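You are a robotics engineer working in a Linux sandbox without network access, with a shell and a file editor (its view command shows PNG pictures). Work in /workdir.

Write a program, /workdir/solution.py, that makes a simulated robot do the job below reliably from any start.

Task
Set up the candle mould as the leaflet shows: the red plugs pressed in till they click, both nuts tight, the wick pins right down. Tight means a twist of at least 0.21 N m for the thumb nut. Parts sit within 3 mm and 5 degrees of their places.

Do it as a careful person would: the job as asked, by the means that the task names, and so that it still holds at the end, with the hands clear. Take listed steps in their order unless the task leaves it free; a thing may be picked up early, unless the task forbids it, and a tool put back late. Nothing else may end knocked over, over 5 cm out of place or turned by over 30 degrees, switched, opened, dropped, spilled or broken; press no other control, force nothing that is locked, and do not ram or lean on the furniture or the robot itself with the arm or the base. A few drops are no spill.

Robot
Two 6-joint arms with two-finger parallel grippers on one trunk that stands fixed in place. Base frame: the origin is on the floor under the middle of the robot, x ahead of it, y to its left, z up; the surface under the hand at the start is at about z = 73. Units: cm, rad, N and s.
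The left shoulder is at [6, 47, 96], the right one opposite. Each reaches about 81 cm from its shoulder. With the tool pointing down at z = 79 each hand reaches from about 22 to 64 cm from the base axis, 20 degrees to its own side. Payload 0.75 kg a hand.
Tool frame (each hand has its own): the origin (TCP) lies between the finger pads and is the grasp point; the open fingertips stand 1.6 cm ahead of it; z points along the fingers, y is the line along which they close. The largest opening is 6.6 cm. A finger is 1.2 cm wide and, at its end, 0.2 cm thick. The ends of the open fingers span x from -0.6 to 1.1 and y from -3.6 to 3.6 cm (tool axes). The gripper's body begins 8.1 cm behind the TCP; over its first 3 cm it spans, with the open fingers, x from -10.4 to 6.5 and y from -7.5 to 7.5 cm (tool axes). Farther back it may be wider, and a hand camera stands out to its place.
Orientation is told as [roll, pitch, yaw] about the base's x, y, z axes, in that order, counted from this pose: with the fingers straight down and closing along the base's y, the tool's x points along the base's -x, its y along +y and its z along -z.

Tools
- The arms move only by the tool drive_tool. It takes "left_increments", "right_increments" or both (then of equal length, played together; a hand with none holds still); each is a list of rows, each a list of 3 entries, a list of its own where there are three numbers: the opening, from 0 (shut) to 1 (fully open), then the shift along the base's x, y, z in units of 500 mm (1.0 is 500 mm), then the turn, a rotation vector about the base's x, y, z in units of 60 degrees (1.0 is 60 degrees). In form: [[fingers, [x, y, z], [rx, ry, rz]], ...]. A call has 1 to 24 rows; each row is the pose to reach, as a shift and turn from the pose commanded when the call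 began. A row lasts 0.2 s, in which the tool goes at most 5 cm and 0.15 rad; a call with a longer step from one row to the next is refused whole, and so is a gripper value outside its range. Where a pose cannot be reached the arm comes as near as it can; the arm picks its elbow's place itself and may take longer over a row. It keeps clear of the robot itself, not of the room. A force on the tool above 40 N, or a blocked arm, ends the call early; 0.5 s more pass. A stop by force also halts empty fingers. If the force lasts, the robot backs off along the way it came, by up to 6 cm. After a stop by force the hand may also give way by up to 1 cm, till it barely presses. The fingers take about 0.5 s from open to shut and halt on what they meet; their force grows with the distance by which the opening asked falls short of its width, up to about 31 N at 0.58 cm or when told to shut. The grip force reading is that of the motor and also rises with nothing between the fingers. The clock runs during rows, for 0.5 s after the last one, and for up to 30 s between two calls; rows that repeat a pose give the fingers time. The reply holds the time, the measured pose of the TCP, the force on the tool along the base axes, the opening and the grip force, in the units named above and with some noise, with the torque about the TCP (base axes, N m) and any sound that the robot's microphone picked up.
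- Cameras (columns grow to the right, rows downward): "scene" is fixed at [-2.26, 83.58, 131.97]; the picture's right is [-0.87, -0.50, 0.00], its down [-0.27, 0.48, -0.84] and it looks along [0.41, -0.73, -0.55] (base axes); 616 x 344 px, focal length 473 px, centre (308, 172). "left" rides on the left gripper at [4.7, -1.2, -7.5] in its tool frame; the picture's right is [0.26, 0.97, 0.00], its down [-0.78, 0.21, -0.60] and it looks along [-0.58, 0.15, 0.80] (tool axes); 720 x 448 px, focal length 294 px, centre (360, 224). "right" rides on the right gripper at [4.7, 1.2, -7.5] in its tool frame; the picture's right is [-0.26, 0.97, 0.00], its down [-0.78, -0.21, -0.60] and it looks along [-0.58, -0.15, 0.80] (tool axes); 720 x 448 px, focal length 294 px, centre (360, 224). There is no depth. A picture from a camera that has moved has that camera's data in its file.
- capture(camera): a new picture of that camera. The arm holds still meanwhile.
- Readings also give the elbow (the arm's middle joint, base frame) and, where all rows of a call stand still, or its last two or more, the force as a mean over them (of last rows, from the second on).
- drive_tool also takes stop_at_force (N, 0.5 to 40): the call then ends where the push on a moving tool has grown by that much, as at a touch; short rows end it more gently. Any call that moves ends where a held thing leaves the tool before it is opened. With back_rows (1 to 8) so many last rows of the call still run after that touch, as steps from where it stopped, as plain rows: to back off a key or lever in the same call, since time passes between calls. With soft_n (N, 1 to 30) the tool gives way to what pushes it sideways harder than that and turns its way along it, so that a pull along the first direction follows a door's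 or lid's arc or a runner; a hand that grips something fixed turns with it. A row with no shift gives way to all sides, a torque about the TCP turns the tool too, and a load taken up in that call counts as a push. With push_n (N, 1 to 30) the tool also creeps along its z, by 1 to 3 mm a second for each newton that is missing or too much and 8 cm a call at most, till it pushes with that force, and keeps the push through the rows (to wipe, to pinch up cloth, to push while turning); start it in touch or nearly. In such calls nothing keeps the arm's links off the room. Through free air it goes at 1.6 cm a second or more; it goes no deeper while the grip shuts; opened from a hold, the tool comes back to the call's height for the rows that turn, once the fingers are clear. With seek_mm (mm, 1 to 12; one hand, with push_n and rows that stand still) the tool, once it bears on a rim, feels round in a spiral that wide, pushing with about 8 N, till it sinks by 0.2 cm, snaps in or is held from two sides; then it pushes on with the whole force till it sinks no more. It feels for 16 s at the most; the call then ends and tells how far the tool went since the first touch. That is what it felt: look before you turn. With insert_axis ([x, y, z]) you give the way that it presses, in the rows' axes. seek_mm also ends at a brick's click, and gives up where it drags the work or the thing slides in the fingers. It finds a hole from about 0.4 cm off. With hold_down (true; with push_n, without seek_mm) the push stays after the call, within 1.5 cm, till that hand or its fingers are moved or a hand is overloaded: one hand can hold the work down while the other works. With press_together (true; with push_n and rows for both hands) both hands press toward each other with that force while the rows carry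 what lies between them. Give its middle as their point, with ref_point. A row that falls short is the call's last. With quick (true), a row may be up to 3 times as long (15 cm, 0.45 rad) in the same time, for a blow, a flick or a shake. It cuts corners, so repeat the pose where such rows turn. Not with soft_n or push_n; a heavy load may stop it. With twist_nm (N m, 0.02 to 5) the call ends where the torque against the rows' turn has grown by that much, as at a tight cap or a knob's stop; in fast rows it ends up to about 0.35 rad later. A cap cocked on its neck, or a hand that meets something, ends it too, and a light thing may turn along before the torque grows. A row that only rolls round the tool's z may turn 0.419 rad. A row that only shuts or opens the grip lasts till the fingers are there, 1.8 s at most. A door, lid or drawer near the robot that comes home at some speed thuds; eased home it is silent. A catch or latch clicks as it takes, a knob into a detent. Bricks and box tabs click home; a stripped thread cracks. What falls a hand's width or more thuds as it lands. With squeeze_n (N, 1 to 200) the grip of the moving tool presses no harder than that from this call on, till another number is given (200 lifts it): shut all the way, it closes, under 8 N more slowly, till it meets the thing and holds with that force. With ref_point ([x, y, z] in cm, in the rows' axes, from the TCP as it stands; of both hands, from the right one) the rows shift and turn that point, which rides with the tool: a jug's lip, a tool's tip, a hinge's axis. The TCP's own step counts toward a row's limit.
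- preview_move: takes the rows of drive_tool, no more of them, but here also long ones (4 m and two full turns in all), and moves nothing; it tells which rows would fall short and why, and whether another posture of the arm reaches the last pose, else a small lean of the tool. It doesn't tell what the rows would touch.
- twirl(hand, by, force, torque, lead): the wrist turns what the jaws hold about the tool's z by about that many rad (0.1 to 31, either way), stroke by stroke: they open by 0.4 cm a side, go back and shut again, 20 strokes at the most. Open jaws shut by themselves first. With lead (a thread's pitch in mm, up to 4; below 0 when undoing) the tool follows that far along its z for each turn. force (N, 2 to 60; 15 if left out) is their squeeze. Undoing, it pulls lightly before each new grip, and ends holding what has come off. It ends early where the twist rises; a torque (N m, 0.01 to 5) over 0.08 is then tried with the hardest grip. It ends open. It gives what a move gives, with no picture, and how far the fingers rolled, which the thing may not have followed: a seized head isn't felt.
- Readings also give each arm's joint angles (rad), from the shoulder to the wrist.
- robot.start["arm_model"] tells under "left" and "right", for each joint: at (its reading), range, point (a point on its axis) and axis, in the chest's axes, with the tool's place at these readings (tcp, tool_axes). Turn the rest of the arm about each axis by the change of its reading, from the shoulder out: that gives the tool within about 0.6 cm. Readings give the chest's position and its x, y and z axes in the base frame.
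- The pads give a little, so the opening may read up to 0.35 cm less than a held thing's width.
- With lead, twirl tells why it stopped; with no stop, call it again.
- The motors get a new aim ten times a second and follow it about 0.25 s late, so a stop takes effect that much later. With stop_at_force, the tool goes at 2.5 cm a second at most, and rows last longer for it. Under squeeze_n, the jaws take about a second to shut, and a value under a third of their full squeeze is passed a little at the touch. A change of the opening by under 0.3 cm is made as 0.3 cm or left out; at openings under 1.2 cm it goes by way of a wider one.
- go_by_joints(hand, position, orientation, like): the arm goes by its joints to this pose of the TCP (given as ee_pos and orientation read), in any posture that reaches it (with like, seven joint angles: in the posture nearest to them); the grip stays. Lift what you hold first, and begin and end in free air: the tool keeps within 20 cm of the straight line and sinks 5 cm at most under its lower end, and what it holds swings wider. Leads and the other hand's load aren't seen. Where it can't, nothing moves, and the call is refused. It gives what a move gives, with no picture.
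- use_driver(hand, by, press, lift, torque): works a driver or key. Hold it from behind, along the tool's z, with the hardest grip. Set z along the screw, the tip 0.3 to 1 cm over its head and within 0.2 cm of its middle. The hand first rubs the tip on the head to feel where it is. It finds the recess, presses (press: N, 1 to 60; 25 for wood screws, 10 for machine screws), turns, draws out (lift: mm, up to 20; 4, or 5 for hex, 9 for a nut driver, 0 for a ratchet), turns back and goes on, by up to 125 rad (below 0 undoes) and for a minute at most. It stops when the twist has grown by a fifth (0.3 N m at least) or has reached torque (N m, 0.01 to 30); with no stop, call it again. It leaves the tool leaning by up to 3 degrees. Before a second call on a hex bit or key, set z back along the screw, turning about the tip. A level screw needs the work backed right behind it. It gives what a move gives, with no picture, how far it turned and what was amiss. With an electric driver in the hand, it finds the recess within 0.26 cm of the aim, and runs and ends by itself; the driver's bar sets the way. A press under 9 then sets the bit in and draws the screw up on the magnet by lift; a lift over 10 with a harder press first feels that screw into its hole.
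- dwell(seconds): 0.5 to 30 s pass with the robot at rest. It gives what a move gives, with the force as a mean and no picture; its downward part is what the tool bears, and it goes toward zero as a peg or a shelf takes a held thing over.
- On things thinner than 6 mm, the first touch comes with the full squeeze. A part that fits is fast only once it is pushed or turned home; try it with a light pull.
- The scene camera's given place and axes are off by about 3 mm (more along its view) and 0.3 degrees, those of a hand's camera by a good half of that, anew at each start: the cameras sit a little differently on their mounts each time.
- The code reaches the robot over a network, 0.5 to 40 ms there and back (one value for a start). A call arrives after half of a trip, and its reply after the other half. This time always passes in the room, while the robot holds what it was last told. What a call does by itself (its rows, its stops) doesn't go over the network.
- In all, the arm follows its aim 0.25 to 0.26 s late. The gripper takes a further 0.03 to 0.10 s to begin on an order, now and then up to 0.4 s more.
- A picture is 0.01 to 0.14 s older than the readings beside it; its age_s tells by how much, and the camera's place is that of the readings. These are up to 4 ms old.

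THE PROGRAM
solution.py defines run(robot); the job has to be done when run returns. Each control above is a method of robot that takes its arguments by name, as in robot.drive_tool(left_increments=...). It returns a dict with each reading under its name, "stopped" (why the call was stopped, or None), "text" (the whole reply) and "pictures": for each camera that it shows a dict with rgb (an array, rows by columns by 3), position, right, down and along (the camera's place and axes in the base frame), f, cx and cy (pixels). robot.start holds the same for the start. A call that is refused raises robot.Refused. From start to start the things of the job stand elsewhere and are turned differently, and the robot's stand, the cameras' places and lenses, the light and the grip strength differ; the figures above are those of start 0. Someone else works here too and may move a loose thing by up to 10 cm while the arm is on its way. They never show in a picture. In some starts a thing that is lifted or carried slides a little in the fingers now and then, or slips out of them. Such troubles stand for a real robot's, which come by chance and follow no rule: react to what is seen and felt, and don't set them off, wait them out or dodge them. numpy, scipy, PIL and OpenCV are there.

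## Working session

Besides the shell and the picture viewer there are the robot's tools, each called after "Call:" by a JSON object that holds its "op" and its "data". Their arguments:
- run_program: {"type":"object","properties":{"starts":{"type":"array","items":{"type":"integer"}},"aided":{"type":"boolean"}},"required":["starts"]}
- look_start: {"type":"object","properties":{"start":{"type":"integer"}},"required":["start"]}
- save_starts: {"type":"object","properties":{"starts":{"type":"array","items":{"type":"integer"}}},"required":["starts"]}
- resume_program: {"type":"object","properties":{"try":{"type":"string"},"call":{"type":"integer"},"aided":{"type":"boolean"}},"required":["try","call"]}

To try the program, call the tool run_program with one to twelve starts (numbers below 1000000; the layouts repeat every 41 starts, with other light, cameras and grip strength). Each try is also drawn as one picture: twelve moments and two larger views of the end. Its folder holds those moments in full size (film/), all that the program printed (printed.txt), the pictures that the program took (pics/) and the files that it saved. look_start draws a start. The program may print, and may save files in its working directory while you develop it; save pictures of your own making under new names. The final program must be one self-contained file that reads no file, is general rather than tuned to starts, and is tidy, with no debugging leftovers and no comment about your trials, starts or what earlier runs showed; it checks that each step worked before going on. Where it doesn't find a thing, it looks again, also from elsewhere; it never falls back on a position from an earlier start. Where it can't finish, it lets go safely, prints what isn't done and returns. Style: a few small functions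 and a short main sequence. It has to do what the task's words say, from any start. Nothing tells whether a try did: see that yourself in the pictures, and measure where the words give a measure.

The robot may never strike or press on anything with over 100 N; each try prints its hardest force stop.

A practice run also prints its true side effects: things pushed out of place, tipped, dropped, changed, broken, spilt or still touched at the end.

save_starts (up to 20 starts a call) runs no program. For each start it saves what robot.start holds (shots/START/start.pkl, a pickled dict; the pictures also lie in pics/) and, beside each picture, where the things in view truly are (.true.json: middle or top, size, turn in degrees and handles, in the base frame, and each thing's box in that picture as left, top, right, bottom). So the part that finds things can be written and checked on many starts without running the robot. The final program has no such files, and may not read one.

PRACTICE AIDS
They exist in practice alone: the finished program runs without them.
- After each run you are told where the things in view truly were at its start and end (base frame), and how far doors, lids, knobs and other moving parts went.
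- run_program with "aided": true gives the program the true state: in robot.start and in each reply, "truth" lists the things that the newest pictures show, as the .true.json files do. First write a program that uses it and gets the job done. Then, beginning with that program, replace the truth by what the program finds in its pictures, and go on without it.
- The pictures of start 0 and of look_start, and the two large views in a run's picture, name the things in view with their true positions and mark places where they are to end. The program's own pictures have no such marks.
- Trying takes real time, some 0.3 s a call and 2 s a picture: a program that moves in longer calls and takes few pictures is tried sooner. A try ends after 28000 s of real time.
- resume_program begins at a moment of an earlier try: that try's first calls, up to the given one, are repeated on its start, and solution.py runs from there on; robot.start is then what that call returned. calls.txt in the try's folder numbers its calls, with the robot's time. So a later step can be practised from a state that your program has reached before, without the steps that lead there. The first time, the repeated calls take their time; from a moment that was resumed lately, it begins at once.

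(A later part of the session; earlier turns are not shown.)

Call:
{"op": "run_program", "data": {"starts": [9,19,8,0,3,1,2], "aided": true}}

```text
start 9: the program ran to its end; ended at 287 s after 91 calls; force stops 0; side effects: mould nut0 is still touched; picture: runs/016_start9/film.png
truly, at the start (base frame, cm): pouring pan middle [28.3, 11.5, 73.7], turned 94.0 degrees; wick bar middle [38.0, 6.2, 73.6], turned -92.0 degrees; mould tube middle [39.4, -18.3, 77.2], turned -150.0 degrees; wick pin middle [53.2, -9.5, 80.0], turned -90.0 degrees; mould tube middle [31.3, -18.6, 77.2], turned 146.0 degrees; wick pin middle [53.2, -12.9, 80.0], turned -90.0 degrees; mould tube middle [50.2, -30.7, 77.2], turned -7.0 degrees; wick pin middle [53.2, -16.3, 80.0], turned -90.0 degrees; mould tube middle [32.8, -7.2, 77.2], turned -98.0 degrees; wick pin middle [53.2, -19.7, 80.0], turned -90.0 degrees; rubber plug middle [27.3, 38.4, 74.2], turned -136.0 degrees; rubber plug middle [27.3, 30.1, 74.2], turned -98.0 degrees; rubber plug middle [43.0, 30.2, 74.2], turned -101.0 degrees; rubber plug middle [36.9, 23.4, 74.2], turned -92.0 degrees; thumb nut middle [51.1, 37.4, 73.7], turned -32.0 degrees; thumb nut middle [52.0, 21.0, 73.7], turned -92.0 degrees
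truly, at the end (base frame, cm): pouring pan middle [28.3, 11.5, 73.7], turned 94.0 degrees; wick bar middle [38.0, 6.2, 73.6], turned -92.0 degrees; mould tube middle [39.4, -18.3, 77.2], turned -150.0 degrees; wick pin middle [53.2, -9.5, 80.0], turned -90.0 degrees; mould tube middle [31.3, -18.6, 77.2], turned 146.0 degrees; wick pin middle [53.2, -12.9, 80.0], turned -90.0 degrees; mould tube middle [50.2, -30.7, 77.2], turned -7.0 degrees; wick pin middle [53.2, -16.3, 80.0], turned -90.0 degrees; mould tube middle [32.8, -7.2, 77.2], turned -98.0 degrees; wick pin middle [53.2, -19.7, 80.0], turned -90.0 degrees; rubber plug middle [27.3, 38.4, 74.2], turned -136.0 degrees; rubber plug middle [27.3, 30.1, 74.2], turned -98.0 degrees; rubber plug middle [43.0, 30.2, 74.2], turned -101.0 degrees; rubber plug middle [36.9, 23.4, 74.2], turned -92.0 degrees; thumb nut middle [45.2, 21.8, 87.6], turned 74.0 degrees; thumb nut middle [52.0, 21.0, 73.7], turned -92.0 degrees
89   1.49] 0.89 959
  found bar [-7.21 -3.81] 0.78 1966
  found nut [ 6.75 10.97] 0.84 1060
  found nut [ 5.98 27.37] 0.83 759
  found pin [  7.99 -19.38] 0.83 357
  found pin [  8.03 -29.61] 0.83 256
  found pin [  8.04 -26.22] 0.82 280
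  found pin [  8.03 -22.79] 0.81 310
== checkpoint explored call 56 t 92.4 {'cpu': (0, 5), 'go_by_joints': (2, 2), 'drive_tool': (29, 93), 'capture': (25, 38)}
  pick nut [ 6.  27.4  0.1] left tilt 0 0 hd -11 moved [ 0.04  0.   -0.05] 0.77 64 to [ 0.  11.8 13.7] hd -31 cost 0.0 t 115.3
       [[1.7, 0.2, -0.1]]
       [[-0.5, 0.1, 0.1]]
    width 2.7 30.8 off [-0.01  0.05  0.02]
    in hand [ 0.9 -0.4 -1.2] [0.3 0.2 0. ] 0.51 46 base 0.89 105 [-0.2  0.1 -0. ]
       [[-0.3, -2.1, -0.0]]
       [[-0.5, 0.9, -0.4]]
       [[-0.1, 0.7, -0.4]]
       [[-0.7, 0.9, -0.7]]
       [[-1.2, 1.3, -0.7]]
       [[-0.6, -0.4, -0.6]]
== checkpoint nut call 72 t 134.4 {'cpu': (0, 50), 'go_by_joints': (2, 2), 'drive_tool': (43, 148), 'capture': (27, 42)}
   truth [([45.0, 21.8, 89.2], -53.0, 1)] [0.05, 0.01, -0.04] []
      probe [ 0.1  -0.07 14.7 ] [ 0.1 -0.4 -0.1] [-0.1, -0.2, 0.4] 2.7 
   truth [([45.2, 21.8, 88.5], -53.0, 1)] [-0.01, -0.02, -0.03] []
      4N [ 0.1  -0.01 14.39] [ 0.2 -0.3 -0. ] [0.5, -0.4, 4.8] 2.7 
   truth [([45.2, 21.8, 88.2], -53.0, 0)] [0.02, -0.03, -0.04] []
      0.7 [ 0.65  0.15 14.44] [ 0.2 -1.2 40.3] [3.6, -0.5, -1.4] 2.82 
   truth [([45.2, 21.8, 88.2], -39.0, 0)] [-0.01, -0.07, -0.03] []
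      -0.7 [ 0.27 -0.66 14.44] [  0.2  -1.3 -40.1] [6.0, -6.3, -1.6] 2.82 
   truth [([45.2, 21.8, 88.2], -118.0, 0)] [-0.04, 0.02, -0.01] []
      -1.4 [-0.32 -0.86 14.42] [ -0.2  -0.4 -80.7] [-0.3, -3.8, 4.6] 2.67 
   truth [([45.2, 21.8, 88.2], -151.0, 0)] [0.08, 0.03, 0.06] []
      3.14 [-0.37 -0.91 14.31] [  -1.8    1.7 -139.1] [-1.45, 5.29, -2.27] 4.32 
   truth [([45.2, 21.8, 88.1], 34.0, 0)] [0.02, 0.08, 0.09] ['fingers rolled: 3.142', 'strokes: 2']
      6.28 [ 0.47  0.11 13.14] [  -0.3    0.3 -137.6] [-1.35, 0.39, -1.02] 6.33 
   truth [([45.2, 21.8, 88.0], 35.0, 0)] [0.0, -0.03, 0.03] ['fingers rolled: 6.283', 'strokes: 3']
      12.5 [ 0.4   0.04 11.78] [  -0.7   -0.1 -131.1] [-2.2, 1.02, -0.96] 3.9 
   truth [([45.2, 21.8, 87.7], 40.0, 0)] [-0.05, -0.01, 0.06] ['fingers rolled: 12.497', 'strokes: 5']
      31 [-0.08  0.1  10.26] [ -1.4  -0.5 -36.4] [-1.02, 0.76, 1.68] 1.62 
   truth [([45.2, 21.8, 87.6], 74.0, 0)] [0.0, 0.02, 0.03] ['fingers rolled: 4.939', 'strokes: 3', 'stopped: the grip shut on nothing']

start 19: the program ran to its end; ended at 308 s after 88 calls; force stops 0; side effects: mould nut0 is still touched; picture: runs/016_start19/film.png
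truly, at the start (base frame, cm): pouring pan middle [29.2, 10.4, 73.7], turned -88.0 degrees; wick bar middle [38.2, 8.3, 73.6], turned 87.0 degrees; mould tube middle [38.7, -11.8, 77.2], turned -94.0 degrees; wick pin middle [53.2, -9.5, 80.0], turned -90.0 degrees; mould tube middle [45.0, -26.5, 77.2], turned -168.0 degrees; wick pin middle [53.2, -12.9, 80.0], turned -90.0 degrees; mould tube middle [50.7, 18.4, 77.2], turned 69.0 degrees; wick pin middle [53.2, -16.3, 80.0], turned -90.0 degrees; mould tube middle [45.9, -10.9, 77.2], turned -150.0 degrees; wick pin middle [53.2, -19.7, 80.0], turned -90.0 degrees; rubber plug middle [31.0, 36.5, 74.2], turned -106.0 degrees; rubber plug middle [31.4, 28.8, 74.2], turned -102.0 degrees; rubber plug middle [38.6, 34.9, 74.2], turned -87.0 degrees; rubber plug middle [40.7, 28.3, 74.2], turned -150.0 degrees; thumb nut middle [48.0, 33.1, 73.7], turned 57.0 degrees; thumb nut middle [49.6, 25.7, 73.7], turned -7.0 degrees
truly, at the end (base frame, cm): pouring pan middle [29.2, 10.4, 73.7], turned -88.0 degrees; wick bar middle [38.2, 8.3, 73.6], turned 87.0 degrees; mould tube middle [38.7, -11.8, 77.2], turned -94.0 degrees; wick pin middle [53.2, -9.5, 80.0], turned -90.0 degrees; mould tube middle [45.0, -26.5, 77.2], turned -168.0 degrees; wick pin middle [53.2, -12.9, 80.0], turned -90.0 degrees; mould tube middle [50.7, 18.4, 77.2], turned 69.0 degrees; wick pin middle [53.2, -16.3, 80.0], turned -90.0 degrees; mould tube middle [45.9, -10.9, 77.2], turned -150.0 degrees; wick pin middle [53.2, -19.7, 80.0], turned -90.0 degrees; rubber plug middle [31.0, 36.5, 74.2], turned -106.0 degrees; rubber plug middle [31.4, 28.8, 74.2], turned -102.0 degrees; rubber plug middle [38.6, 34.9, 74.2], turned -87.0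 degrees; rubber plug middle [40.7, 28.3, 74.2], turned -150.0 degrees; thumb nut middle [45.2, 21.8, 87.4], turned -2.0 degrees; thumb nut middle [49.6, 25.7, 73.7], turned -7.0 degrees
36.55] 0.77 836
  found pan [-16.     0.42] 0.91 1006
  found bar [-6.96 -1.72] 0.76 1911
  found nut [ 4.41 15.66] 0.87 761
  found nut [ 2.75 23.06] 0.76 691
  found pin [  7.96 -19.46] 0.81 331
  found pin [  8.01 -26.21] 0.81 292
  found pin [  7.96 -22.82] 0.8 306
  found pin [  8.01 -29.62] 0.76 245
== checkpoint explored call 54 t 87.4 {'cpu': (0, 4), 'go_by_joints': (2, 2), 'drive_tool': (28, 90), 'capture': (24, 37)}
  pick nut [ 2.8 23.1  0. ] left tilt 0 0 hd -18 moved [ 0.02  0.06 -0.04] 0.74 64 to [ 0.  11.8 13.7] hd -33 cost 0.0 t 110.5
       [[-1.3, -0.1, -0.1]]
    width 2.81 28.1 off [-0.08  0.05 -0.04]
    in hand [-0.1  0.4 -0.5] [-0.3  0.7 -0. ] 0.61 46 base 0.93 95 [ 0. -0. -0.]
       [[0.6, 1.6, -0.4]]
       [[0.5, 1.0, 0.1]]
       [[-0.6, -0.6, 0.0]]
       [[-1.6, -0.5, -0.4]]
       [[-0.3, -2.0, -0.3]]
       [[-0.2, -0.3, -0.7]]
== checkpoint nut call 69 t 127.4 {'cpu': (0, 40), 'go_by_joints': (2, 2), 'drive_tool': (41, 136), 'capture': (26, 40)}
   truth [([45.1, 21.8, 89.2], 42.0, 1)] [0.04, 0.04, -0.01] []
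      probe [ 0.08 -0.04 14.58] [-0. -0.  0.] [1.2, -0.4, -0.1] 2.7 
   truth [([45.2, 21.8, 88.4], 34.0, 1)] [0.05, 0.03, 0.0] []
      4N [ 0.1  -0.02 14.41] [-0.  -0.1  0. ] [2.0, -1.8, 7.3] 2.68 
   truth [([45.2, 21.8, 88.2], 34.0, 0)] [0.03, 0.05, 0.02] []
      0.7 [ 0.31  0.08 14.45] [-0.  -0.6 40.2] [2.4, 0.3, -1.6] 2.86 
   truth [([45.2, 21.8, 88.2], 59.0, 0)] [-0.04, -0.13, 0.01] []
      -0.7 [ 0.14 -0.38 14.42] [ -0.   -0.5 -40.2] [2.0, -2.6, 0.6] 2.86 
   truth [([45.2, 21.8, 88.2], -21.0, 0)] [-0.09, 0.04, 0.04] []
      -1.4 [-0.14 -0.42 14.39] [ -0.3  -0.1 -80.3] [-1.9, -0.6, 4.1] 2.86 
   truth [([45.2, 21.8, 88.2], -61.0, 0)] [-0.07, -0.07, 0.09] []
      3.14 [ 0.54  0.12 14.43] [   1.1   -0.3 -140.5] [-1.56, 0.73, 0.19] 4.49 
   truth [([45.2, 21.8, 88.1], 133.0, 0)] [-0.01, 0.03, 0.02] ['fingers rolled: 3.142', 'strokes: 2']
      6.28 [ 0.53  0.23 14.08] [  -0.1   -0.2 -140. ] [-0.84, -0.18, -1.46] 4.47 
   truth [([45.2, 21.8, 88.0], 127.0, 0)] [-0.03, -0.01, 0.03] ['fingers rolled: 6.283', 'strokes: 3']
      12.5 [ 0.44  0.28 12.76] [  -1.1    0.3 -134. ] [-1.44, 0.58, -1.84] 4.3 
   truth [([45.2, 21.8, 87.7], 127.0, 0)] [-0.04, 0.01, 0.03] ['fingers rolled: 12.497', 'strokes: 5']
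      31 [-0.07  0.27 10.15] [ -0.6   0.6 -52.2] [-0.94, 0.61, 2.52] 1.68 
   truth [([45.2, 21.8, 87.4], -2.0, 0)] [0.02, -0.07, -0.04] ['fingers rolled: 14.626', 'strokes: 6', 'stopped: the grip shut on nothing']

start 8: the program crashed; ended at 193 s after 119 calls; force stops 0; side effects: mould plug2 is still touched; picture: runs/016_start8/film.png
truly, at the start (base frame, cm): pouring pan middle [26.5, -4.0, 73.7], turned -90.0 degrees; wick bar middle [34.2, -3.9, 73.6], turned -96.0 degrees; mould tube middle [41.9, -33.5, 77.2], turned 156.0 degrees; wick pin middle [53.2, -19.5, 80.0], turned -90.0 degrees; mould tube middle [35.3, -27.8, 77.2], turned 163.0 degrees; wick pin middle [53.2, -22.9, 80.0], turned -90.0 degrees; mould tube middle [50.8, -3.0, 77.2], turned -13.0 degrees; wick pin middle [53.2, -26.3, 80.0], turned -90.0 degrees; mould tube middle [46.1, -25.7, 77.2], turned 57.0 degrees; wick pin middle [53.2, -29.7, 80.0], turned -90.0 degrees; rubber plug middle [30.1, 29.0, 74.2], turned -11.0 degrees; rubber plug middle [24.0, 20.2, 74.2], turned -89.0 degrees; rubber plug middle [50.3, 21.5, 74.2], turned -73.0 degrees; rubber plug middle [31.5, 19.4, 74.2], turned -20.0 degrees; thumb nut middle [49.2, 30.0, 73.7], turned -65.0 degrees; thumb nut middle [50.4, 6.2, 73.7], turned -111.0 degrees
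truly, at the end (base frame, cm): pouring pan middle [26.5, -4.0, 73.7], turned -90.0 degrees; wick bar middle [34.2, -3.9, 73.6], turned -96.0 degrees; mould tube middle [41.9, -33.5, 77.2], turned 156.0 degrees; mould tube middle [35.3, -27.8, 77.2], turned 163.0 degrees; wick pin middle [53.2, -22.9, 80.0], turned -90.0 degrees; mould tube middle [50.8, -3.0, 77.2], turned -13.0 degrees; wick pin middle [53.2, -26.3, 80.0], turned -90.0 degrees; mould tube middle [46.1, -25.7, 77.2], turned 57.0 degrees; wick pin middle [53.2, -29.7, 80.0], turned -90.0 degrees; rubber plug middle [30.1, 29.0, 74.2], turned -11.0 degrees; rubber plug middle [24.0, 20.2, 74.2], turned -89.0 degrees; rubber plug middle [46.1, -8.4, 77.2], turned -37.0 degrees; rubber plug middle [31.5, 19.4, 74.2], turned -20.0 degrees; thumb nut middle [49.2, 30.0, 73.7], turned -65.0 degrees; thumb nut middle [50.4, 6.2, 73.7], turned -111.0 degrees; mould leaflet middle [66.9, 1.1, 86.3], turned -91.0 degrees
] [-0.2 -0.5  0. ] 0.21 45 base 0.89 48 [ 0.1  0.  -0. ]
       [[1.5, 0.9, 0.4]]
       [[0.4, 1.5, -0.7]]
      probe [ 0.31 -0.17  2.02] [-0.4 -0.5  0.3] [-2.3, 3.4, 5.2] 1.71 
    in hand [-1.1 -0.1 -1.6] [ 0.  -0.4  0. ] 0.18 45 base 0.87 48 [-0.1 -0.1  0. ]
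       [[-1.3, -0.5, 0.0]]
      probe [-0.12 -0.15  1.98] [ 0.1 -0.2  0. ] [-4.4, 6.0, 6.6] 1.71 
    in hand [-0.9 -0.  -0.7] [-0.  -0.8 -0. ] 0.21 43 base 0.81 50 [ 0.  -0.  -0.1]
       [[-1.0, -0.6, 0.3]]
      probe [ 0.04 -0.01  1.98] [ 0.2 -0.4  0. ] [-4.0, 5.3, 6.8] 1.71 
    in hand [-1.4 -0.1 -2.2] [ 0.4  0.2 -0. ] 0.19 45 base 0.83 48 [ 0.   0.1 -0.1]
       [[-0.1, -0.6, -0.2]]
      probe [ 0.17 -0.31  1.99] [ 0.2 -0.5  0.1] [-1.6, 4.6, 5.5] 1.71 
    in hand [-0.7 -0.1 -0.8] [ 0.2 -0.4  0. ] 0.23 43 base 0.82 50 [-0.1  0.3 -0.1]
       [[-0.3, -0.7, 0.2]]
      probe [0.24 0.06 1.99] [-0.1 -0.4  0.1] [-4.2, 5.6, 7.6] 1.71 
    in hand [-1.1  0.1 -0.7] [-0.1 -0.8 -0. ] 0.15 44 base 0.89 48 [ 0.1  0.1 -0. ]
       [[-1.4, 0.1, -1.1]]
       [[-1.3, 0.2, -1.1]]
      probe [-0.12 -0.44  1.98] [-0.4 -0.7 -0.1] [-1.3, 1.7, 2.8] 1.71 
    in hand [-1.9 -0.1 -1.9] [-0.1 -0.2 -0. ] 0.26 45 base 0.86 48 [-0.   0.1 -0. ]
       [[-2.1, -0.3, 0.3]]
       [[-1.8, 1.9, -1.5]]
       [[3.0, 0.1, 0.4]]
       [[1.5, 1.9, -1.3]]
       [[1.0, -1.4, 0.5]]
      probe [ 0.32 -0.3   1.99] [ 0.1 -0.5  0.1] [-2.9, 4.5, 4.4] 1.71 
    in hand [-0.6  0.  -1.5] [-0.2 -0.6 -0. ] 0.21 45 base 0.93 47 [0.1 0.1 0. ]
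       [[0.8, -2.2, 1.9]]
       [[-0.5, -0.5, 0.1]]
      probe [-0.03 -0.03  1.96] [ 0.  -0.6 -0.2] [-1.8, 2.7, 5.2] 1.71 
Traceback (most recent call last):
  File "solution.py", line 23, in run
    j.step(k); save(j,k.name)
    ~~~~~~^^^
  File "/workdir/dev/core.py", line 1258, in step
    self.fill(kind, y)
    ~~~~~~~~~^^^^^^^^^
  File "/workdir/dev/core.py", line 1242, in fill
    self.move(carry)
    ~~~~~~~~~^^^^^^^
  File "/workdir/dev/core.py", line 1232, in move
    (self.insert if on_mould(carry.end) else self.set_down)(arm, carry.end)
    ~~~~~~~~~~~~~~~~~~~~~~~~~~~~~~~~~~~~~~~~~~~~~~~~~~~~~~~^^^^^^^^^^^^^^^^
  File "/workdir/dev/core.py", line 1194, in insert
    raise Trouble(f"a {kind.name} does not go into its place")
core.Trouble: a plug does not go into its place

start 0: the program crashed; ended at 323 s after 202 calls; force stops 0; side effects: mould plug0 is still touched; picture: runs/016_start0/film.png
truly, at the start (base frame, cm): pouring pan middle [31.5, 11.0, 73.7], turned -97.0 degrees; wick bar middle [44.0, 12.5, 73.6], turned 92.0 degrees; mould tube middle [45.5, -23.8, 77.2], turned 6.0 degrees; wick pin middle [58.2, -9.5, 80.0], turned -90.0 degrees; mould tube middle [49.3, -15.2, 77.2], turned 97.0 degrees; wick pin middle [58.2, -12.9, 80.0], turned -90.0 degrees; wick pin middle [58.2, -16.3, 80.0], turned -90.0 degrees; mould tube middle [56.8, 13.0, 77.2], turned -106.0 degrees; wick pin middle [58.2, -19.7, 80.0], turned -90.0 degrees; rubber plug middle [32.9, 40.2, 74.2], turned -1.0 degrees; rubber plug middle [30.2, 31.3, 74.2], turned -100.0 degrees; rubber plug middle [50.0, 32.2, 74.2], turned 154.0 degrees; rubber plug middle [40.4, 33.9, 74.2], turned -95.0 degrees; thumb nut middle [59.5, 41.8, 73.7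], turned -148.0 degrees; thumb nut middle [56.2, 29.2, 73.7], turned -164.0 degrees; green gift box left lid wing middle [33.0, -64.6, 73.1], turned to 0.0 degrees (shut 90.0, open 0.0)
truly, at the end (base frame, cm): pouring pan middle [31.5, 11.0, 73.7], turned -97.0 degrees; wick bar middle [44.0, 12.5, 73.6], turned 92.0 degrees; mould tube middle [45.5, -23.8, 77.2], turned 6.0 degrees; mould tube middle [49.3, -15.2, 77.2], turned 97.0 degrees; mould tube middle [33.0, -19.9, 77.2], turned 145.0 degrees; mould tube middle [56.8, 13.0, 77.2], turned -106.0 degrees; rubber plug middle [50.4, 17.9, 77.1], turned 84.0 degrees; rubber plug middle [50.2, 12.5, 75.4], turned -94.0 degrees; rubber plug middle [50.2, 2.5, 75.4], turned 159.0 degrees; rubber plug middle [50.2, 7.5, 75.4], turned -109.0 degrees; thumb nut middle [59.5, 41.8, 73.7], turned -148.0 degrees; thumb nut middle [56.2, 29.2, 73.7], turned -164.0 degrees; mould leaflet middle [71.6, 8.0, 86.3], turned -90.0 degrees; tea packet middle [33.7, -39.0, 73.9], turned -90.0 degrees; balm tin middle [32.7, -49.5, 73.9], turned -90.0 degrees; wrapped soap middle [41.7, -48.5, 73.9], turned -90.0 degrees
truly, parts that move: green gift box left lid wing turns from 90 (shut) to 0 (open) degrees: 0 at the start, 0 to 0 on the way, 0 at the end
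5 44 [-0.  -0.1  0. ]
       [[-1.1, 1.8, -1.1]]
       [[0.3, 1.2, -0.7]]
      probe [0.24 0.   1.97] [-0.5 -0.3  0.1] [-2.4, 1.2, 6.9] 2.79 
    in hand [1.7 0.1 3. ] [0.3 0.6 0. ] 0.37 48 base 0.65 40 [-0.1  0.1 -0.1]
       [[-0.5, 0.4, -0.3]]
      probe [0.1  0.03 1.98] [ 0.1 -0.2  0.2] [-5.8, 3.5, 8.5] 2.79 
    in hand [2.1 0.2 2.6] [-0.  -0.4 -0. ] 0.42 48 base 0.62 40 [ 0.  -0.  -0.1]
       [[-0.1, 0.5, 0.3]]
      probe [-0.03  0.08  1.97] [-0.3 -0.3  0.1] [-4.8, 2.8, 8.6] 2.79 
    in hand [1.3 0.3 3.2] [-0.4  0.2  0. ] 0.4 48 base 0.54 40 [ 0. -0. -0.]
       [[0.9, -1.6, 0.8]]
       [[-1.7, 1.7, -0.8]]
       [[-0.2, 1.2, -1.0]]
      probe [0.05 0.21 1.98] [-0.  -0.2  0.1] [-5.7, 3.0, 8.8] 2.79 
    in hand [2.8 0.  2. ] [-0.1 -0.8 -0. ] 0.35 48 base 0.6 39 [ 0.1  0.  -0.1]
       [[1.0, 0.7, 0.5]]
      probe [ 0.14 -0.03  1.96] [-0.2 -0.5  0.3] [-5.7, 3.4, 8.6] 2.79 
    in hand [ 2.6 -0.1  1.5] [0.4 0.4 0. ] 0.41 48 base 0.63 41 [ 0.1 -0.1 -0.1]
       [[-0.6, -0.5, -0.2]]
      probe [0.15 0.17 1.96] [-0.  -0.2  0.2] [-4.8, 2.6, 8.6] 2.79 
    in hand [2.6 0.1 2.2] [ 0.2 -0.7 -0. ] 0.4 48 base 0.63 42 [-0.   0.1 -0. ]
       [[0.3, -0.6, 0.6]]
      probe [-0.15 -0.16  1.96] [-0.1 -0.2  0.1] [-5.4, 2.2, 7.8] 2.79 
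    in hand [2.  0.2 1.8] [ 0.1  0.6 -0. ] 0.41 48 base 0.63 42 [-0.1 -0.1 -0.1]
       [[0.6, -0.6, 0.8]]
      probe [ 0.33 -0.28  1.96] [-0.4 -0.1 -0.2] [-2.5, 1.0, 6.5] 2.79 
    in hand [ 2.5 -0.1  1.6] [0.3 0.4 0. ] 0.4 48 base 0.62 41 [-0.1 -0.1 -0.1]
       [[0.2, -0.0, 0.4]]
      probe [-0.12  0.19  1.96] [-0.1 -0.4 -0.2] [-4.0, 1.5, 8.0] 2.79 
Traceback (most recent call last):
  File "solution.py", line 23, in run
    j.step(k); save(j,k.name)
    ~~~~~~^^^
  File "/workdir/dev/core.py", line 1258, in step
    self.fill(kind, y)
    ~~~~~~~~~^^^^^^^^^
  File "/workdir/dev/core.py", line 1242, in fill
    self.move(carry)
    ~~~~~~~~~^^^^^^^
  File "/workdir/dev/core.py", line 1232, in move
    (self.insert if on_mould(carry.end) else self.set_down)(arm, carry.end)
    ~~~~~~~~~~~~~~~~~~~~~~~~~~~~~~~~~~~~~~~~~~~~~~~~~~~~~~~^^^^^^^^^^^^^^^^
  File "/workdir/dev/core.py", line 1194, in insert
    raise Trouble(f"a {kind.name} does not go into its place")
core.Trouble: a plug does not go into its place

start 3: the program crashed; ended at 200 s after 126 calls; force stops 0; side effects: mould plug3 is still touched; picture: runs/016_start3/film.png
truly, at the start (base frame, cm): wick bar middle [34.2, -9.3, 73.6], turned 85.0 degrees; mould tube middle [33.1, -37.0, 77.2], turned 147.0 degrees; wick pin middle [48.2, -24.5, 80.0], turned -90.0 degrees; mould tube middle [32.0, -28.1, 77.2], turned -74.0 degrees; wick pin middle [48.2, -27.9, 80.0], turned -90.0 degrees; mould tube middle [45.8, -18.5, 77.2], turned -29.0 degrees; wick pin middle [48.2, -31.3, 80.0], turned -90.0 degrees; mould tube middle [43.2, -39.9, 77.2], turned -122.0 degrees; wick pin middle [48.2, -34.7, 80.0], turned -90.0 degrees; rubber plug middle [33.8, 20.9, 74.2], turned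 -5.0 degrees; rubber plug middle [34.5, 9.0, 74.2], turned -88.0 degrees; thumb nut middle [45.6, 7.6, 73.7], turned 127.0 degrees; thumb nut middle [47.6, 15.4, 73.7], turned 136.0 degrees; mould leaflet middle [62.0, 3.0, 86.3], turned -89.0 degrees; beeswax tealight middle [32.7, -54.5, 73.8], turned -90.0 degrees; tea packet middle [23.7, -54.0, 73.9], turned -90.0 degrees
truly, at the end (base frame, cm): pouring pan middle [25.2, -4.1, 73.7], turned -89.0 degrees; wick bar middle [34.2, -9.3, 73.6], turned 85.0 degrees; mould tube middle [33.1, -37.0, 77.2], turned 147.0 degrees; wick pin middle [48.2, -24.5, 80.0], turned -90.0 degrees; mould tube middle [32.0, -28.1, 77.2], turned -74.0 degrees; wick pin middle [48.2, -27.9, 80.0], turned -90.0 degrees; mould tube middle [45.8, -18.5, 77.2], turned -29.0 degrees; wick pin middle [48.2, -31.3, 80.0], turned -90.0 degrees; mould tube middle [43.2, -39.9, 77.2], turned -122.0 degrees; wick pin middle [48.2, -34.7, 80.0], turned -90.0 degrees; rubber plug middle [33.8, 20.9, 74.2], turned -5.0 degrees; rubber plug middle [40.0, -12.2, 76.2], turned -136.0 degrees; thumb nut middle [45.6, 7.6, 73.7], turned 127.0 degrees; thumb nut middle [47.6, 15.4, 73.7], turned 136.0 degrees; mould leaflet middle [62.0, 3.0, 86.3], turned -89.0 degrees; tea packet middle [23.7, -54.0, 73.9], turned -90.0 degrees
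.4, 2.7, 5.1] 2.73 
    in hand [ 0.1 -0.  -0.4] [-0.3  0.6  0. ] 0.43 51 base 0.63 45 [-0.  -0.  -0.1]
       [[1.9, 0.9, 0.4]]
       [[2.1, 0.8, 0.2]]
       [[1.7, 1.0, 0.2]]
      probe [ 0.23 -0.27  2.07] [ 0.2 -0.8  0.2] [-2.9, 4.5, 4.9] 2.72 
    in hand [-0.3 -0.   0.4] [-0.4  0.9  0. ] 0.43 51 base 0.6 45 [0. 0. 0.]
       [[-0.9, -1.5, 1.2]]
       [[-0.4, -1.6, 1.1]]
       [[-0.1, -1.8, 1.1]]
      probe [ 0.26 -0.39  2.22] [-0.1 -1.2 -0. ] [-0.8, 0.9, 5.1] 2.71 
    in hand [ 0.3 -0.1  0.7] [0.5 0.2 0. ] 0.34 51 base 0.64 46 [-0.1 -0.  -0. ]
       [[1.2, 0.4, -0.1]]
      probe [ 0.24 -0.37  1.92] [-0.1 -0.5  0.2] [-2.8, 3.5, 5.8] 2.72 
    in hand [ 0.3 -0.1 -0.4] [ 0.3 -0.6  0. ] 0.44 51 base 0.69 48 [ 0.1 -0.1 -0. ]
       [[-2.1, -0.9, 0.1]]
       [[-1.4, -0.9, -0.3]]
      probe [ 0.19 -0.25  2.01] [ 0.1 -0.5  0.1] [-1.6, 3.2, 5.8] 2.72 
    in hand [-0.3  0.   0.3] [ 0.   0.5 -0. ] 0.39 51 base 0.6 46 [0. 0. 0.]
       [[2.0, 1.3, -0.8]]
       [[1.7, 1.7, -0.6]]
       [[1.7, 1.8, -0.6]]
       [[1.6, 1.9, -0.6]]
       [[1.8, 1.5, -0.4]]
      probe [ 0.2  -0.31  2.  ] [-0.2 -0.5  0.4] [-1.1, 4.3, 4.4] 2.72 
    in hand [ 0.4  0.  -0.3] [0.1 0.2 0. ] 0.37 51 base 0.66 46 [-0.  0. -0.]
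       [[-1.9, -0.4, 0.1]]
       [[-1.6, -1.4, 0.2]]
       [[-1.2, -0.9, 0.2]]
      probe [ 0.26 -0.62  2.41] [-0.1 -1.  -0. ] [-3.3, 5.4, 7.3] 2.72 
    in hand [ 0.7  0.  -0.3] [ 0.1  0.8 -0. ] 0.4 51 base 0.64 46 [-0.   0.   0.1]
       [[0.2, -1.5, 1.5]]
       [[1.1, -1.6, 0.9]]
       [[1.0, -1.2, 0.8]]
      probe [ 0.12 -0.24  2.06] [ 0.2 -1.4 -0.2] [0.2, 0.0, 4.3] 2.72 
Traceback (most recent call last):
  File "solution.py", line 23, in run
    j.step(k); save(j,k.name)
    ~~~~~~^^^
  File "/workdir/dev/core.py", line 1258, in step
    self.fill(kind, y)
    ~~~~~~~~~^^^^^^^^^
  File "/workdir/dev/core.py", line 1242, in fill
    self.move(carry)
    ~~~~~~~~~^^^^^^^
  File "/workdir/dev/core.py", line 1232, in move
    (self.insert if on_mould(carry.end) else self.set_down)(arm, carry.end)
    ~~~~~~~~~~~~~~~~~~~~~~~~~~~~~~~~~~~~~~~~~~~~~~~~~~~~~~~^^^^^^^^^^^^^^^^
  File "/workdir/dev/core.py", line 1194, in insert
    raise Trouble(f"a {kind.name} does not go into its place")
core.Trouble: a plug does not go into its place

start 1: the program crashed; ended at 187 s after 118 calls; force stops 0; side effects: mould plug3 is still touched; picture: runs/016_start1/film.png
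truly, at the start (base frame, cm): pouring pan middle [32.3, -9.2, 73.7], turned -84.0 degrees; wick bar middle [40.1, -19.8, 73.6], turned -85.0 degrees; mould tube middle [55.9, -5.1, 77.2], turned 173.0 degrees; wick pin middle [58.2, -29.5, 80.0], turned -90.0 degrees; mould tube middle [43.8, -41.6, 77.2], turned 135.0 degrees; wick pin middle [58.2, -32.9, 80.0], turned -90.0 degrees; mould tube middle [34.5, -36.3, 77.2], turned -7.0 degrees; wick pin middle [58.2, -36.3, 80.0], turned -90.0 degrees; mould tube middle [49.3, -33.1, 77.2], turned 24.0 degrees; wick pin middle [58.2, -39.7, 80.0], turned -90.0 degrees; rubber plug middle [35.2, 18.3, 74.2], turned -76.0 degrees; rubber plug middle [31.5, 10.8, 74.2], turned -100.0 degrees; rubber plug middle [47.8, 18.2, 74.2], turned 113.0 degrees; rubber plug middle [42.2, 5.4, 74.2], turned 3.0 degrees; thumb nut middle [62.1, 17.8, 73.7], turned 163.0 degrees; thumb nut middle [56.4, 8.9, 73.7], turned -51.0 degrees
truly, at the end (base frame, cm): pouring pan middle [32.3, -9.2, 73.7], turned -84.0 degrees; wick bar middle [40.1, -19.8, 73.6], turned -85.0 degrees; mould tube middle [55.9, -5.1, 77.2], turned 173.0 degrees; wick pin middle [58.2, -29.5, 80.0], turned -90.0 degrees; mould tube middle [43.8, -41.6, 77.2], turned 135.0 degrees; wick pin middle [58.2, -32.9, 80.0], turned -90.0 degrees; mould tube middle [34.5, -36.3, 77.2], turned -7.0 degrees; wick pin middle [58.2, -36.3, 80.0], turned -90.0 degrees; mould tube middle [49.3, -33.1, 77.2], turned 24.0 degrees; wick pin middle [58.2, -39.7, 80.0], turned -90.0 degrees; rubber plug middle [35.2, 18.3, 74.2], turned -76.0 degrees; rubber plug middle [31.5, 10.8, 74.2], turned -100.0 degrees; rubber plug middle [47.8, 18.2, 74.2], turned 113.0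 degrees; rubber plug middle [49.5, -17.2, 77.3], turned -105.0 degrees; thumb nut middle [62.1, 17.8, 73.7], turned 163.0 degrees; mould leaflet middle [71.6, -16.8, 86.3], turned -86.0 degrees
 1.88] [ 0.3 -0.6  0.2] [-2.2, -1.6, 6.3] 2.72 
    in hand [-1.6 -0.1 -1.9] [ 0.4  1.1 -0. ] 0.28 54 base 0.54 43 [-0.  0.  0.]
       [[-0.1, -0.1, 0.5]]
      probe [ 0.22 -0.13  1.82] [-0.2 -0.6  0.2] [-4.1, -3.3, 8.2] 2.72 
    in hand [-1.5 -0.  -0.4] [ 0.1 -0.4  0. ] 0.32 54 base 0.66 42 [ 0.1 -0.1 -0. ]
       [[-0.3, 0.9, 0.3]]
      probe [-0.03  0.15  1.91] [ 0.1 -0.3  0.2] [-4.6, -3.6, 8.1] 2.72 
    in hand [-1.4 -0.  -0.5] [ 0.1 -0.7  0. ] 0.33 54 base 0.62 44 [ 0.1 -0.1 -0.1]
       [[-0.5, 0.4, -0.3]]
      probe [ 0.15 -0.01  1.82] [-0.1 -0.4 -0.2] [-4.0, -4.0, 8.0] 2.74 
    in hand [0.2 0.1 0.6] [-0.3  1.1  0. ] 0.4 51 base 0.73 45 [-0.1 -0.1 -0. ]
       [[-0.2, -1.0, 0.1]]
      probe [ 0.2  -0.11  1.78] [ 0.4 -0.3  0.1] [-0.3, -2.2, 4.7] 2.72 
    in hand [0.3 0.2 0.2] [-0.1  1.4 -0. ] 0.4 51 base 0.69 43 [-0.3 -0.   0. ]
       [[-0.6, -1.1, -0.2]]
      probe [ 0.21 -0.15  1.78] [-0.3 -0.4 -0.2] [-2.7, -5.2, 7.9] 2.72 
    in hand [-1.4 -0.  -0.4] [ 0.3 -0.7 -0. ] 0.33 54 base 0.71 42 [-0.1 -0.1  0.1]
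       [[0.4, -1.9, -0.5]]
       [[0.0, -1.5, -0.8]]
      probe [ 0.04 -0.21  1.78] [-0.1 -0.3  0.1] [-2.2, -2.9, 6.5] 2.72 
    in hand [-1.3 -0.1 -1.2] [-0.1 -0.1 -0. ] 0.31 54 base 0.72 43 [-0.3  0.   0. ]
       [[0.3, 2.1, 0.9]]
       [[-0.5, 1.0, -0.2]]
      probe [ 0.25 -0.06  1.81] [ 0.1 -0.2  0.1] [-1.9, -1.6, 6.2] 2.72 
    in hand [-1.7  0.  -0.3] [-0.  -0.9  0. ] 0.36 54 base 0.64 43 [-0.1  0.1 -0.2]
       [[-2.4, -0.9, -0.6]]
       [[-1.2, -3.5, -1.1]]
       [[0.9, -0.2, 0.4]]
      probe [0.07 0.03 1.85] [-0.2 -0.4 -0.2] [-3.4, -3.8, 7.5] 2.72 
Traceback (most recent call last):
  File "solution.py", line 23, in run
    j.step(k); save(j,k.name)
    ~~~~~~^^^
  File "/workdir/dev/core.py", line 1258, in step
    self.fill(kind, y)
    ~~~~~~~~~^^^^^^^^^
  File "/workdir/dev/core.py", line 1242, in fill
    self.move(carry)
    ~~~~~~~~~^^^^^^^
  File "/workdir/dev/core.py", line 1232, in move
    (self.insert if on_mould(carry.end) else self.set_down)(arm, carry.end)
    ~~~~~~~~~~~~~~~~~~~~~~~~~~~~~~~~~~~~~~~~~~~~~~~~~~~~~~~^^^^^^^^^^^^^^^^
  File "/workdir/dev/core.py", line 1194, in insert
    raise Trouble(f"a {kind.name} does not go into its place")
core.Trouble: a plug does not go into its place

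start 2: the program crashed; ended at 210 s after 133 calls; force stops 0; side effects: mould plug1 is still touched; picture: runs/016_start2/film.png
truly, at the start (base frame, cm): pouring pan middle [29.4, -10.4, 73.7], turned -95.0 degrees; wick bar middle [37.4, -12.3, 73.6], turned -94.0 degrees; mould tube middle [36.4, -33.0, 77.2], turned -47.0 degrees; wick pin middle [53.2, -24.5, 80.0], turned -90.0 degrees; mould tube middle [45.7, -42.4, 77.2], turned -138.0 degrees; wick pin middle [53.2, -27.9, 80.0], turned -90.0 degrees; mould tube middle [46.5, -33.6, 77.2], turned 174.0 degrees; wick pin middle [53.2, -31.3, 80.0], turned -90.0 degrees; mould tube middle [51.6, -13.3, 77.2], turned -38.0 degrees; wick pin middle [53.2, -34.7, 80.0], turned -90.0 degrees; rubber plug middle [28.1, 22.0, 74.2], turned 19.0 degrees; rubber plug middle [32.0, 7.7, 74.2], turned -77.0 degrees; rubber plug middle [35.7, 22.0, 74.2], turned 72.0 degrees; rubber plug middle [32.3, 15.7, 74.2], turned -86.0 degrees; thumb nut middle [49.3, 22.0, 73.7], turned 171.0 degrees; thumb nut middle [53.3, 14.8, 73.7], turned 153.0 degrees
truly, at the end (base frame, cm): pouring pan middle [29.4, -10.4, 73.7], turned -95.0 degrees; wick bar middle [37.4, -12.3, 73.6], turned -94.0 degrees; mould tube middle [36.4, -33.0, 77.2], turned -47.0 degrees; mould tube middle [45.7, -42.4, 77.2], turned -138.0 degrees; mould tube middle [46.5, -33.6, 77.2], turned 174.0 degrees; mould tube middle [51.6, -13.3, 77.2], turned -38.0 degrees; wick pin middle [53.2, -34.7, 80.0], turned -90.0 degrees; rubber plug middle [28.1, 22.0, 74.2], turned 19.0 degrees; rubber plug middle [45.8, -6.8, 77.1], turned -99.0 degrees; rubber plug middle [35.7, 22.0, 74.2], turned 72.0 degrees; rubber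 plug middle [45.2, -12.5, 75.4], turned -172.0 degrees; thumb nut middle [49.3, 22.0, 73.7], turned 171.0 degrees; thumb nut middle [53.3, 14.8, 73.7], turned 153.0 degrees; mould leaflet middle [68.3, 5.3, 86.3], turned -90.0 degrees
n hand [ 1.8  0.4 -0.1] [-0.2  0.2  0. ] 0.28 50 base 0.64 36 [-0.2 -0.1 -0.2]
       [[0.7, -0.5, -0.1]]
      probe [ 0.14 -0.02  1.91] [-0.2 -0.4 -0. ] [-2.6, -3.1, 8.5] 2.7 
    in hand [1.1 0.4 0.4] [-0.1 -0.4 -0. ] 0.22 50 base 0.67 35 [-0.2  0.2 -0. ]
       [[1.3, -0.2, -0.2]]
      probe [0.29 0.01 1.9 ] [-0.1 -0.5  0. ] [-2.3, -3.3, 11.7] 2.7 
    in hand [ 1.6 -0.1  1.1] [-0.1  0.3 -0. ] 0.27 50 base 0.65 35 [-0.   0.1  0. ]
       [[1.4, 0.5, -0.4]]
      probe [0.06 0.05 1.92] [-0.2 -0.4 -0. ] [-4.2, -3.4, 9.6] 2.7 
    in hand [ 1.6  0.6 -0.3] [-0.5 -0.3  0. ] 0.33 50 base 0.73 35 [-0.1  0.2 -0. ]
       [[0.8, 0.6, -0.1]]
      probe [0.11 0.19 1.9 ] [-0.3 -0.5 -0. ] [-3.7, -3.7, 8.6] 2.7 
    in hand [1.7 0.  0.8] [-0.2 -0.1 -0. ] 0.27 50 base 0.73 35 [ 0.   0.1 -0. ]
       [[0.4, -0.4, -0.5]]
      probe [ 0.16 -0.07  1.92] [-0.1 -0.3 -0.1] [-2.8, -2.2, 9.7] 2.7 
    in hand [ 0.5  0.2 -0.7] [-0.4 -0.1 -0. ] 0.26 51 base 0.64 35 [-0.1 -0.  -0.1]
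       [[0.3, -0.5, -0.8]]
      probe [0.28 0.22 1.92] [-0.1 -0.2  0. ] [-4.5, -4.6, 11.3] 2.7 
    in hand [0.9 0.1 0.5] [-0.1 -0.4  0. ] 0.17 50 base 0.67 35 [0.1 0.1 0.1]
       [[-0.6, -0.7, -1.0]]
      probe [-0.14 -0.15  1.89] [-0.1 -0.2  0.1] [-3.6, -3.8, 9.7] 2.7 
    in hand [ 0.5  0.2 -0.3] [-0.5  0.1  0. ] 0.21 52 base 0.65 35 [ 0.  0. -0.]
       [[0.2, -0.2, 0.2]]
      probe [ 0.29 -0.12  1.92] [ 0.1 -0.1  0.1] [-4.8, -4.3, 11.3] 2.7 
    in hand [0.7 0.2 0. ] [-0.5 -0.6 -0. ] 0.23 52 base 0.68 35 [-0.1  0.1 -0.2]
       [[-0.4, 1.1, -0.5]]
      probe [-0.09  0.31  1.92] [-0.1 -0.3  0. ] [-2.8, -3.8, 9.8] 2.7 
Traceback (most recent call last):
  File "solution.py", line 23, in run
    j.step(k); save(j,k.name)
    ~~~~~~^^^
  File "/workdir/dev/core.py", line 1258, in step
    self.fill(kind, y)
    ~~~~~~~~~^^^^^^^^^
  File "/workdir/dev/core.py", line 1242, in fill
    self.move(carry)
    ~~~~~~~~~^^^^^^^
  File "/workdir/dev/core.py", line 1232, in move
    (self.insert if on_mould(carry.end) else self.set_down)(arm, carry.end)
    ~~~~~~~~~~~~~~~~~~~~~~~~~~~~~~~~~~~~~~~~~~~~~~~~~~~~~~~^^^^^^^^^^^^^^^^
  File "/workdir/dev/core.py", line 1194, in insert
    raise Trouble(f"a {kind.name} does not go into its place")
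core.Trouble: a plug does not go into its place
```

```bash
cd /workdir; grep -H "==" runs/016_*/printed.txt; ls -l --time-style=full-iso runs/016_*/{solution.py,printed.txt} | awk '{print $7,$9}'; sed -n '/== check/,$p' runs/016_start9/printed.txt runs/016_start19/printed.txt | grep -v found
```

```text
runs/016_start0/printed.txt:== checkpoint explored call 54 t 88.4 {'cpu': (0, 4), 'go_by_joints': (2, 2), 'drive_tool': (28, 92), 'capture': (24, 36)}
runs/016_start1/printed.txt:== checkpoint explored call 55 t 91.3 {'cpu': (0, 5), 'go_by_joints': (2, 2), 'drive_tool': (29, 88), 'capture': (24, 37)}
runs/016_start19/printed.txt:== checkpoint explored call 54 t 87.4 {'cpu': (0, 4), 'go_by_joints': (2, 2), 'drive_tool': (28, 90), 'capture': (24, 37)}
runs/016_start19/printed.txt:== checkpoint nut call 69 t 127.4 {'cpu': (0, 40), 'go_by_joints': (2, 2), 'drive_tool': (41, 136), 'capture': (26, 40)}
runs/016_start2/printed.txt:== checkpoint explored call 55 t 89.5 {'cpu': (0, 5), 'go_by_joints': (2, 2), 'drive_tool': (29, 86), 'capture': (24, 36)}
runs/016_start3/printed.txt:== checkpoint explored call 54 t 90.3 {'cpu': (0, 5), 'go_by_joints': (2, 2), 'drive_tool': (28, 87), 'capture': (24, 35)}
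runs/016_start8/printed.txt:== checkpoint explored call 54 t 94.5 {'cpu': (0, 5), 'go_by_joints': (2, 2), 'drive_tool': (28, 94), 'capture': (24, 39)}
runs/016_start9/printed.txt:== checkpoint explored call 56 t 92.4 {'cpu': (0, 5), 'go_by_joints': (2, 2), 'drive_tool': (29, 93), 'capture': (25, 38)}
runs/016_start9/printed.txt:== checkpoint nut call 72 t 134.4 {'cpu': (0, 50), 'go_by_joints': (2, 2), 'drive_tool': (43, 148), 'capture': (27, 42)}
11:32:07.522676031 runs/016_start0/printed.txt
11:20:35.283543372 runs/016_start0/solution.py
11:27:13.007027421 runs/016_start1/printed.txt
11:21:10.171683766 runs/016_start1/solution.py
11:29:26.342683270 runs/016_start19/printed.txt
11:20:34.925228959 runs/016_start19/solution.py
11:28:12.662686579 runs/016_start2/printed.txt
11:21:13.552883667 runs/016_start2/solution.py
11:27:41.880256463 runs/016_start3/printed.txt
11:21:10.896334629 runs/016_start3/solution.py
11:27:05.350689601 runs/016_start8/printed.txt
11:20:33.698295196 runs/016_start8/solution.py
11:29:15.614683751 runs/016_start9/printed.txt
11:20:35.116249041 runs/016_start9/solution.py
== checkpoint explored call 56 t 92.4 {'cpu': (0, 5), 'go_by_joints': (2, 2), 'drive_tool': (29, 93), 'capture': (25, 38)}
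  pick nut [ 6.  27.4  0.1] left tilt 0 0 hd -11 moved [ 0.04  0.   -0.05] 0.77 64 to [ 0.  11.8 13.7] hd -31 cost 0.0 t 115.3
       [[1.7, 0.2, -0.1]]
       [[-0.5, 0.1, 0.1]]
    width 2.7 30.8 off [-0.01  0.05  0.02]
    in hand [ 0.9 -0.4 -1.2] [0.3 0.2 0. ] 0.51 46 base 0.89 105 [-0.2  0.1 -0. ]
       [[-0.3, -2.1, -0.0]]
       [[-0.5, 0.9, -0.4]]
       [[-0.1, 0.7, -0.4]]
       [[-0.7, 0.9, -0.7]]
       [[-1.2, 1.3, -0.7]]
       [[-0.6, -0.4, -0.6]]
== checkpoint nut call 72 t 134.4 {'cpu': (0, 50), 'go_by_joints': (2, 2), 'drive_tool': (43, 148), 'capture': (27, 42)}
   truth [([45.0, 21.8, 89.2], -53.0, 1)] [0.05, 0.01, -0.04] []
      probe [ 0.1  -0.07 14.7 ] [ 0.1 -0.4 -0.1] [-0.1, -0.2, 0.4] 2.7 
   truth [([45.2, 21.8, 88.5], -53.0, 1)] [-0.01, -0.02, -0.03] []
      4N [ 0.1  -0.01 14.39] [ 0.2 -0.3 -0. ] [0.5, -0.4, 4.8] 2.7 
   truth [([45.2, 21.8, 88.2], -53.0, 0)] [0.02, -0.03, -0.04] []
      0.7 [ 0.65  0.15 14.44] [ 0.2 -1.2 40.3] [3.6, -0.5, -1.4] 2.82 
   truth [([45.2, 21.8, 88.2], -39.0, 0)] [-0.01, -0.07, -0.03] []
      -0.7 [ 0.27 -0.66 14.44] [  0.2  -1.3 -40.1] [6.0, -6.3, -1.6] 2.82 
   truth [([45.2, 21.8, 88.2], -118.0, 0)] [-0.04, 0.02, -0.01] []
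      -1.4 [-0.32 -0.86 14.42] [ -0.2  -0.4 -80.7] [-0.3, -3.8, 4.6] 2.67 
   truth [([45.2, 21.8, 88.2], -151.0, 0)] [0.08, 0.03, 0.06] []
      3.14 [-0.37 -0.91 14.31] [  -1.8    1.7 -139.1] [-1.45, 5.29, -2.27] 4.32 
   truth [([45.2, 21.8, 88.1], 34.0, 0)] [0.02, 0.08, 0.09] ['fingers rolled: 3.142', 'strokes: 2']
      6.28 [ 0.47  0.11 13.14] [  -0.3    0.3 -137.6] [-1.35, 0.39, -1.02] 6.33 
   truth [([45.2, 21.8, 88.0], 35.0, 0)] [0.0, -0.03, 0.03] ['fingers rolled: 6.283', 'strokes: 3']
      12.5 [ 0.4   0.04 11.78] [  -0.7   -0.1 -131.1] [-2.2, 1.02, -0.96] 3.9 
   truth [([45.2, 21.8, 87.7], 40.0, 0)] [-0.05, -0.01, 0.06] ['fingers rolled: 12.497', 'strokes: 5']
      31 [-0.08  0.1  10.26] [ -1.4  -0.5 -36.4] [-1.02, 0.76, 1.68] 1.62 
   truth [([45.2, 21.8, 87.6], 74.0, 0)] [0.0, 0.02, 0.03] ['fingers rolled: 4.939', 'strokes: 3', 'stopped: the grip shut on nothing']
left tips [-0.07  0.13 -0.19] 0.85 base [46.31 10.74  0.26  0.03 -0.03 -0.  ] 0.97 174
right tips [ 0.06  0.06 -0.51] 0.98 base [-0.98  0.51  0.71  0.02 -0.02  0.02] 0.95 172
leaflet [11.74 -5.75  0.01  0.    0.    0.01] 0.94 block [  8.01 -24.48   0.04   0.    -0.     0.  ] 0.83
== checkpoint explored call 54 t 87.4 {'cpu': (0, 4), 'go_by_joints': (2, 2), 'drive_tool': (28, 90), 'capture': (24, 37)}
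  pick nut [ 2.8 23.1  0. ] left tilt 0 0 hd -18 moved [ 0.02  0.06 -0.04] 0.74 64 to [ 0.  11.8 13.7] hd -33 cost 0.0 t 110.5
       [[-1.3, -0.1, -0.1]]
    width 2.81 28.1 off [-0.08  0.05 -0.04]
    in hand [-0.1  0.4 -0.5] [-0.3  0.7 -0. ] 0.61 46 base 0.93 95 [ 0. -0. -0.]
       [[0.6, 1.6, -0.4]]
       [[0.5, 1.0, 0.1]]
       [[-0.6, -0.6, 0.0]]
       [[-1.6, -0.5, -0.4]]
       [[-0.3, -2.0, -0.3]]
       [[-0.2, -0.3, -0.7]]
== checkpoint nut call 69 t 127.4 {'cpu': (0, 40), 'go_by_joints': (2, 2), 'drive_tool': (41, 136), 'capture': (26, 40)}
   truth [([45.1, 21.8, 89.2], 42.0, 1)] [0.04, 0.04, -0.01] []
      probe [ 0.08 -0.04 14.58] [-0. -0.  0.] [1.2, -0.4, -0.1] 2.7 
   truth [([45.2, 21.8, 88.4], 34.0, 1)] [0.05, 0.03, 0.0] []
      4N [ 0.1  -0.02 14.41] [-0.  -0.1  0. ] [2.0, -1.8, 7.3] 2.68 
   truth [([45.2, 21.8, 88.2], 34.0, 0)] [0.03, 0.05, 0.02] []
      0.7 [ 0.31  0.08 14.45] [-0.  -0.6 40.2] [2.4, 0.3, -1.6] 2.86 
   truth [([45.2, 21.8, 88.2], 59.0, 0)] [-0.04, -0.13, 0.01] []
      -0.7 [ 0.14 -0.38 14.42] [ -0.   -0.5 -40.2] [2.0, -2.6, 0.6] 2.86 
   truth [([45.2, 21.8, 88.2], -21.0, 0)] [-0.09, 0.04, 0.04] []
      -1.4 [-0.14 -0.42 14.39] [ -0.3  -0.1 -80.3] [-1.9, -0.6, 4.1] 2.86 
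   truth [([45.2, 21.8, 88.2], -61.0, 0)] [-0.07, -0.07, 0.09] []
      3.14 [ 0.54  0.12 14.43] [   1.1   -0.3 -140.5] [-1.56, 0.73, 0.19] 4.49 
   truth [([45.2, 21.8, 88.1], 133.0, 0)] [-0.01, 0.03, 0.02] ['fingers rolled: 3.142', 'strokes: 2']
      6.28 [ 0.53  0.23 14.08] [  -0.1   -0.2 -140. ] [-0.84, -0.18, -1.46] 4.47 
   truth [([45.2, 21.8, 88.0], 127.0, 0)] [-0.03, -0.01, 0.03] ['fingers rolled: 6.283', 'strokes: 3']
      12.5 [ 0.44  0.28 12.76] [  -1.1    0.3 -134. ] [-1.44, 0.58, -1.84] 4.3 
   truth [([45.2, 21.8, 87.7], 127.0, 0)] [-0.04, 0.01, 0.03] ['fingers rolled: 12.497', 'strokes: 5']
      31 [-0.07  0.27 10.15] [ -0.6   0.6 -52.2] [-0.94, 0.61, 2.52] 1.68 
   truth [([45.2, 21.8, 87.4], -2.0, 0)] [0.02, -0.07, -0.04] ['fingers rolled: 14.626', 'strokes: 6', 'stopped: the grip shut on nothing']
```

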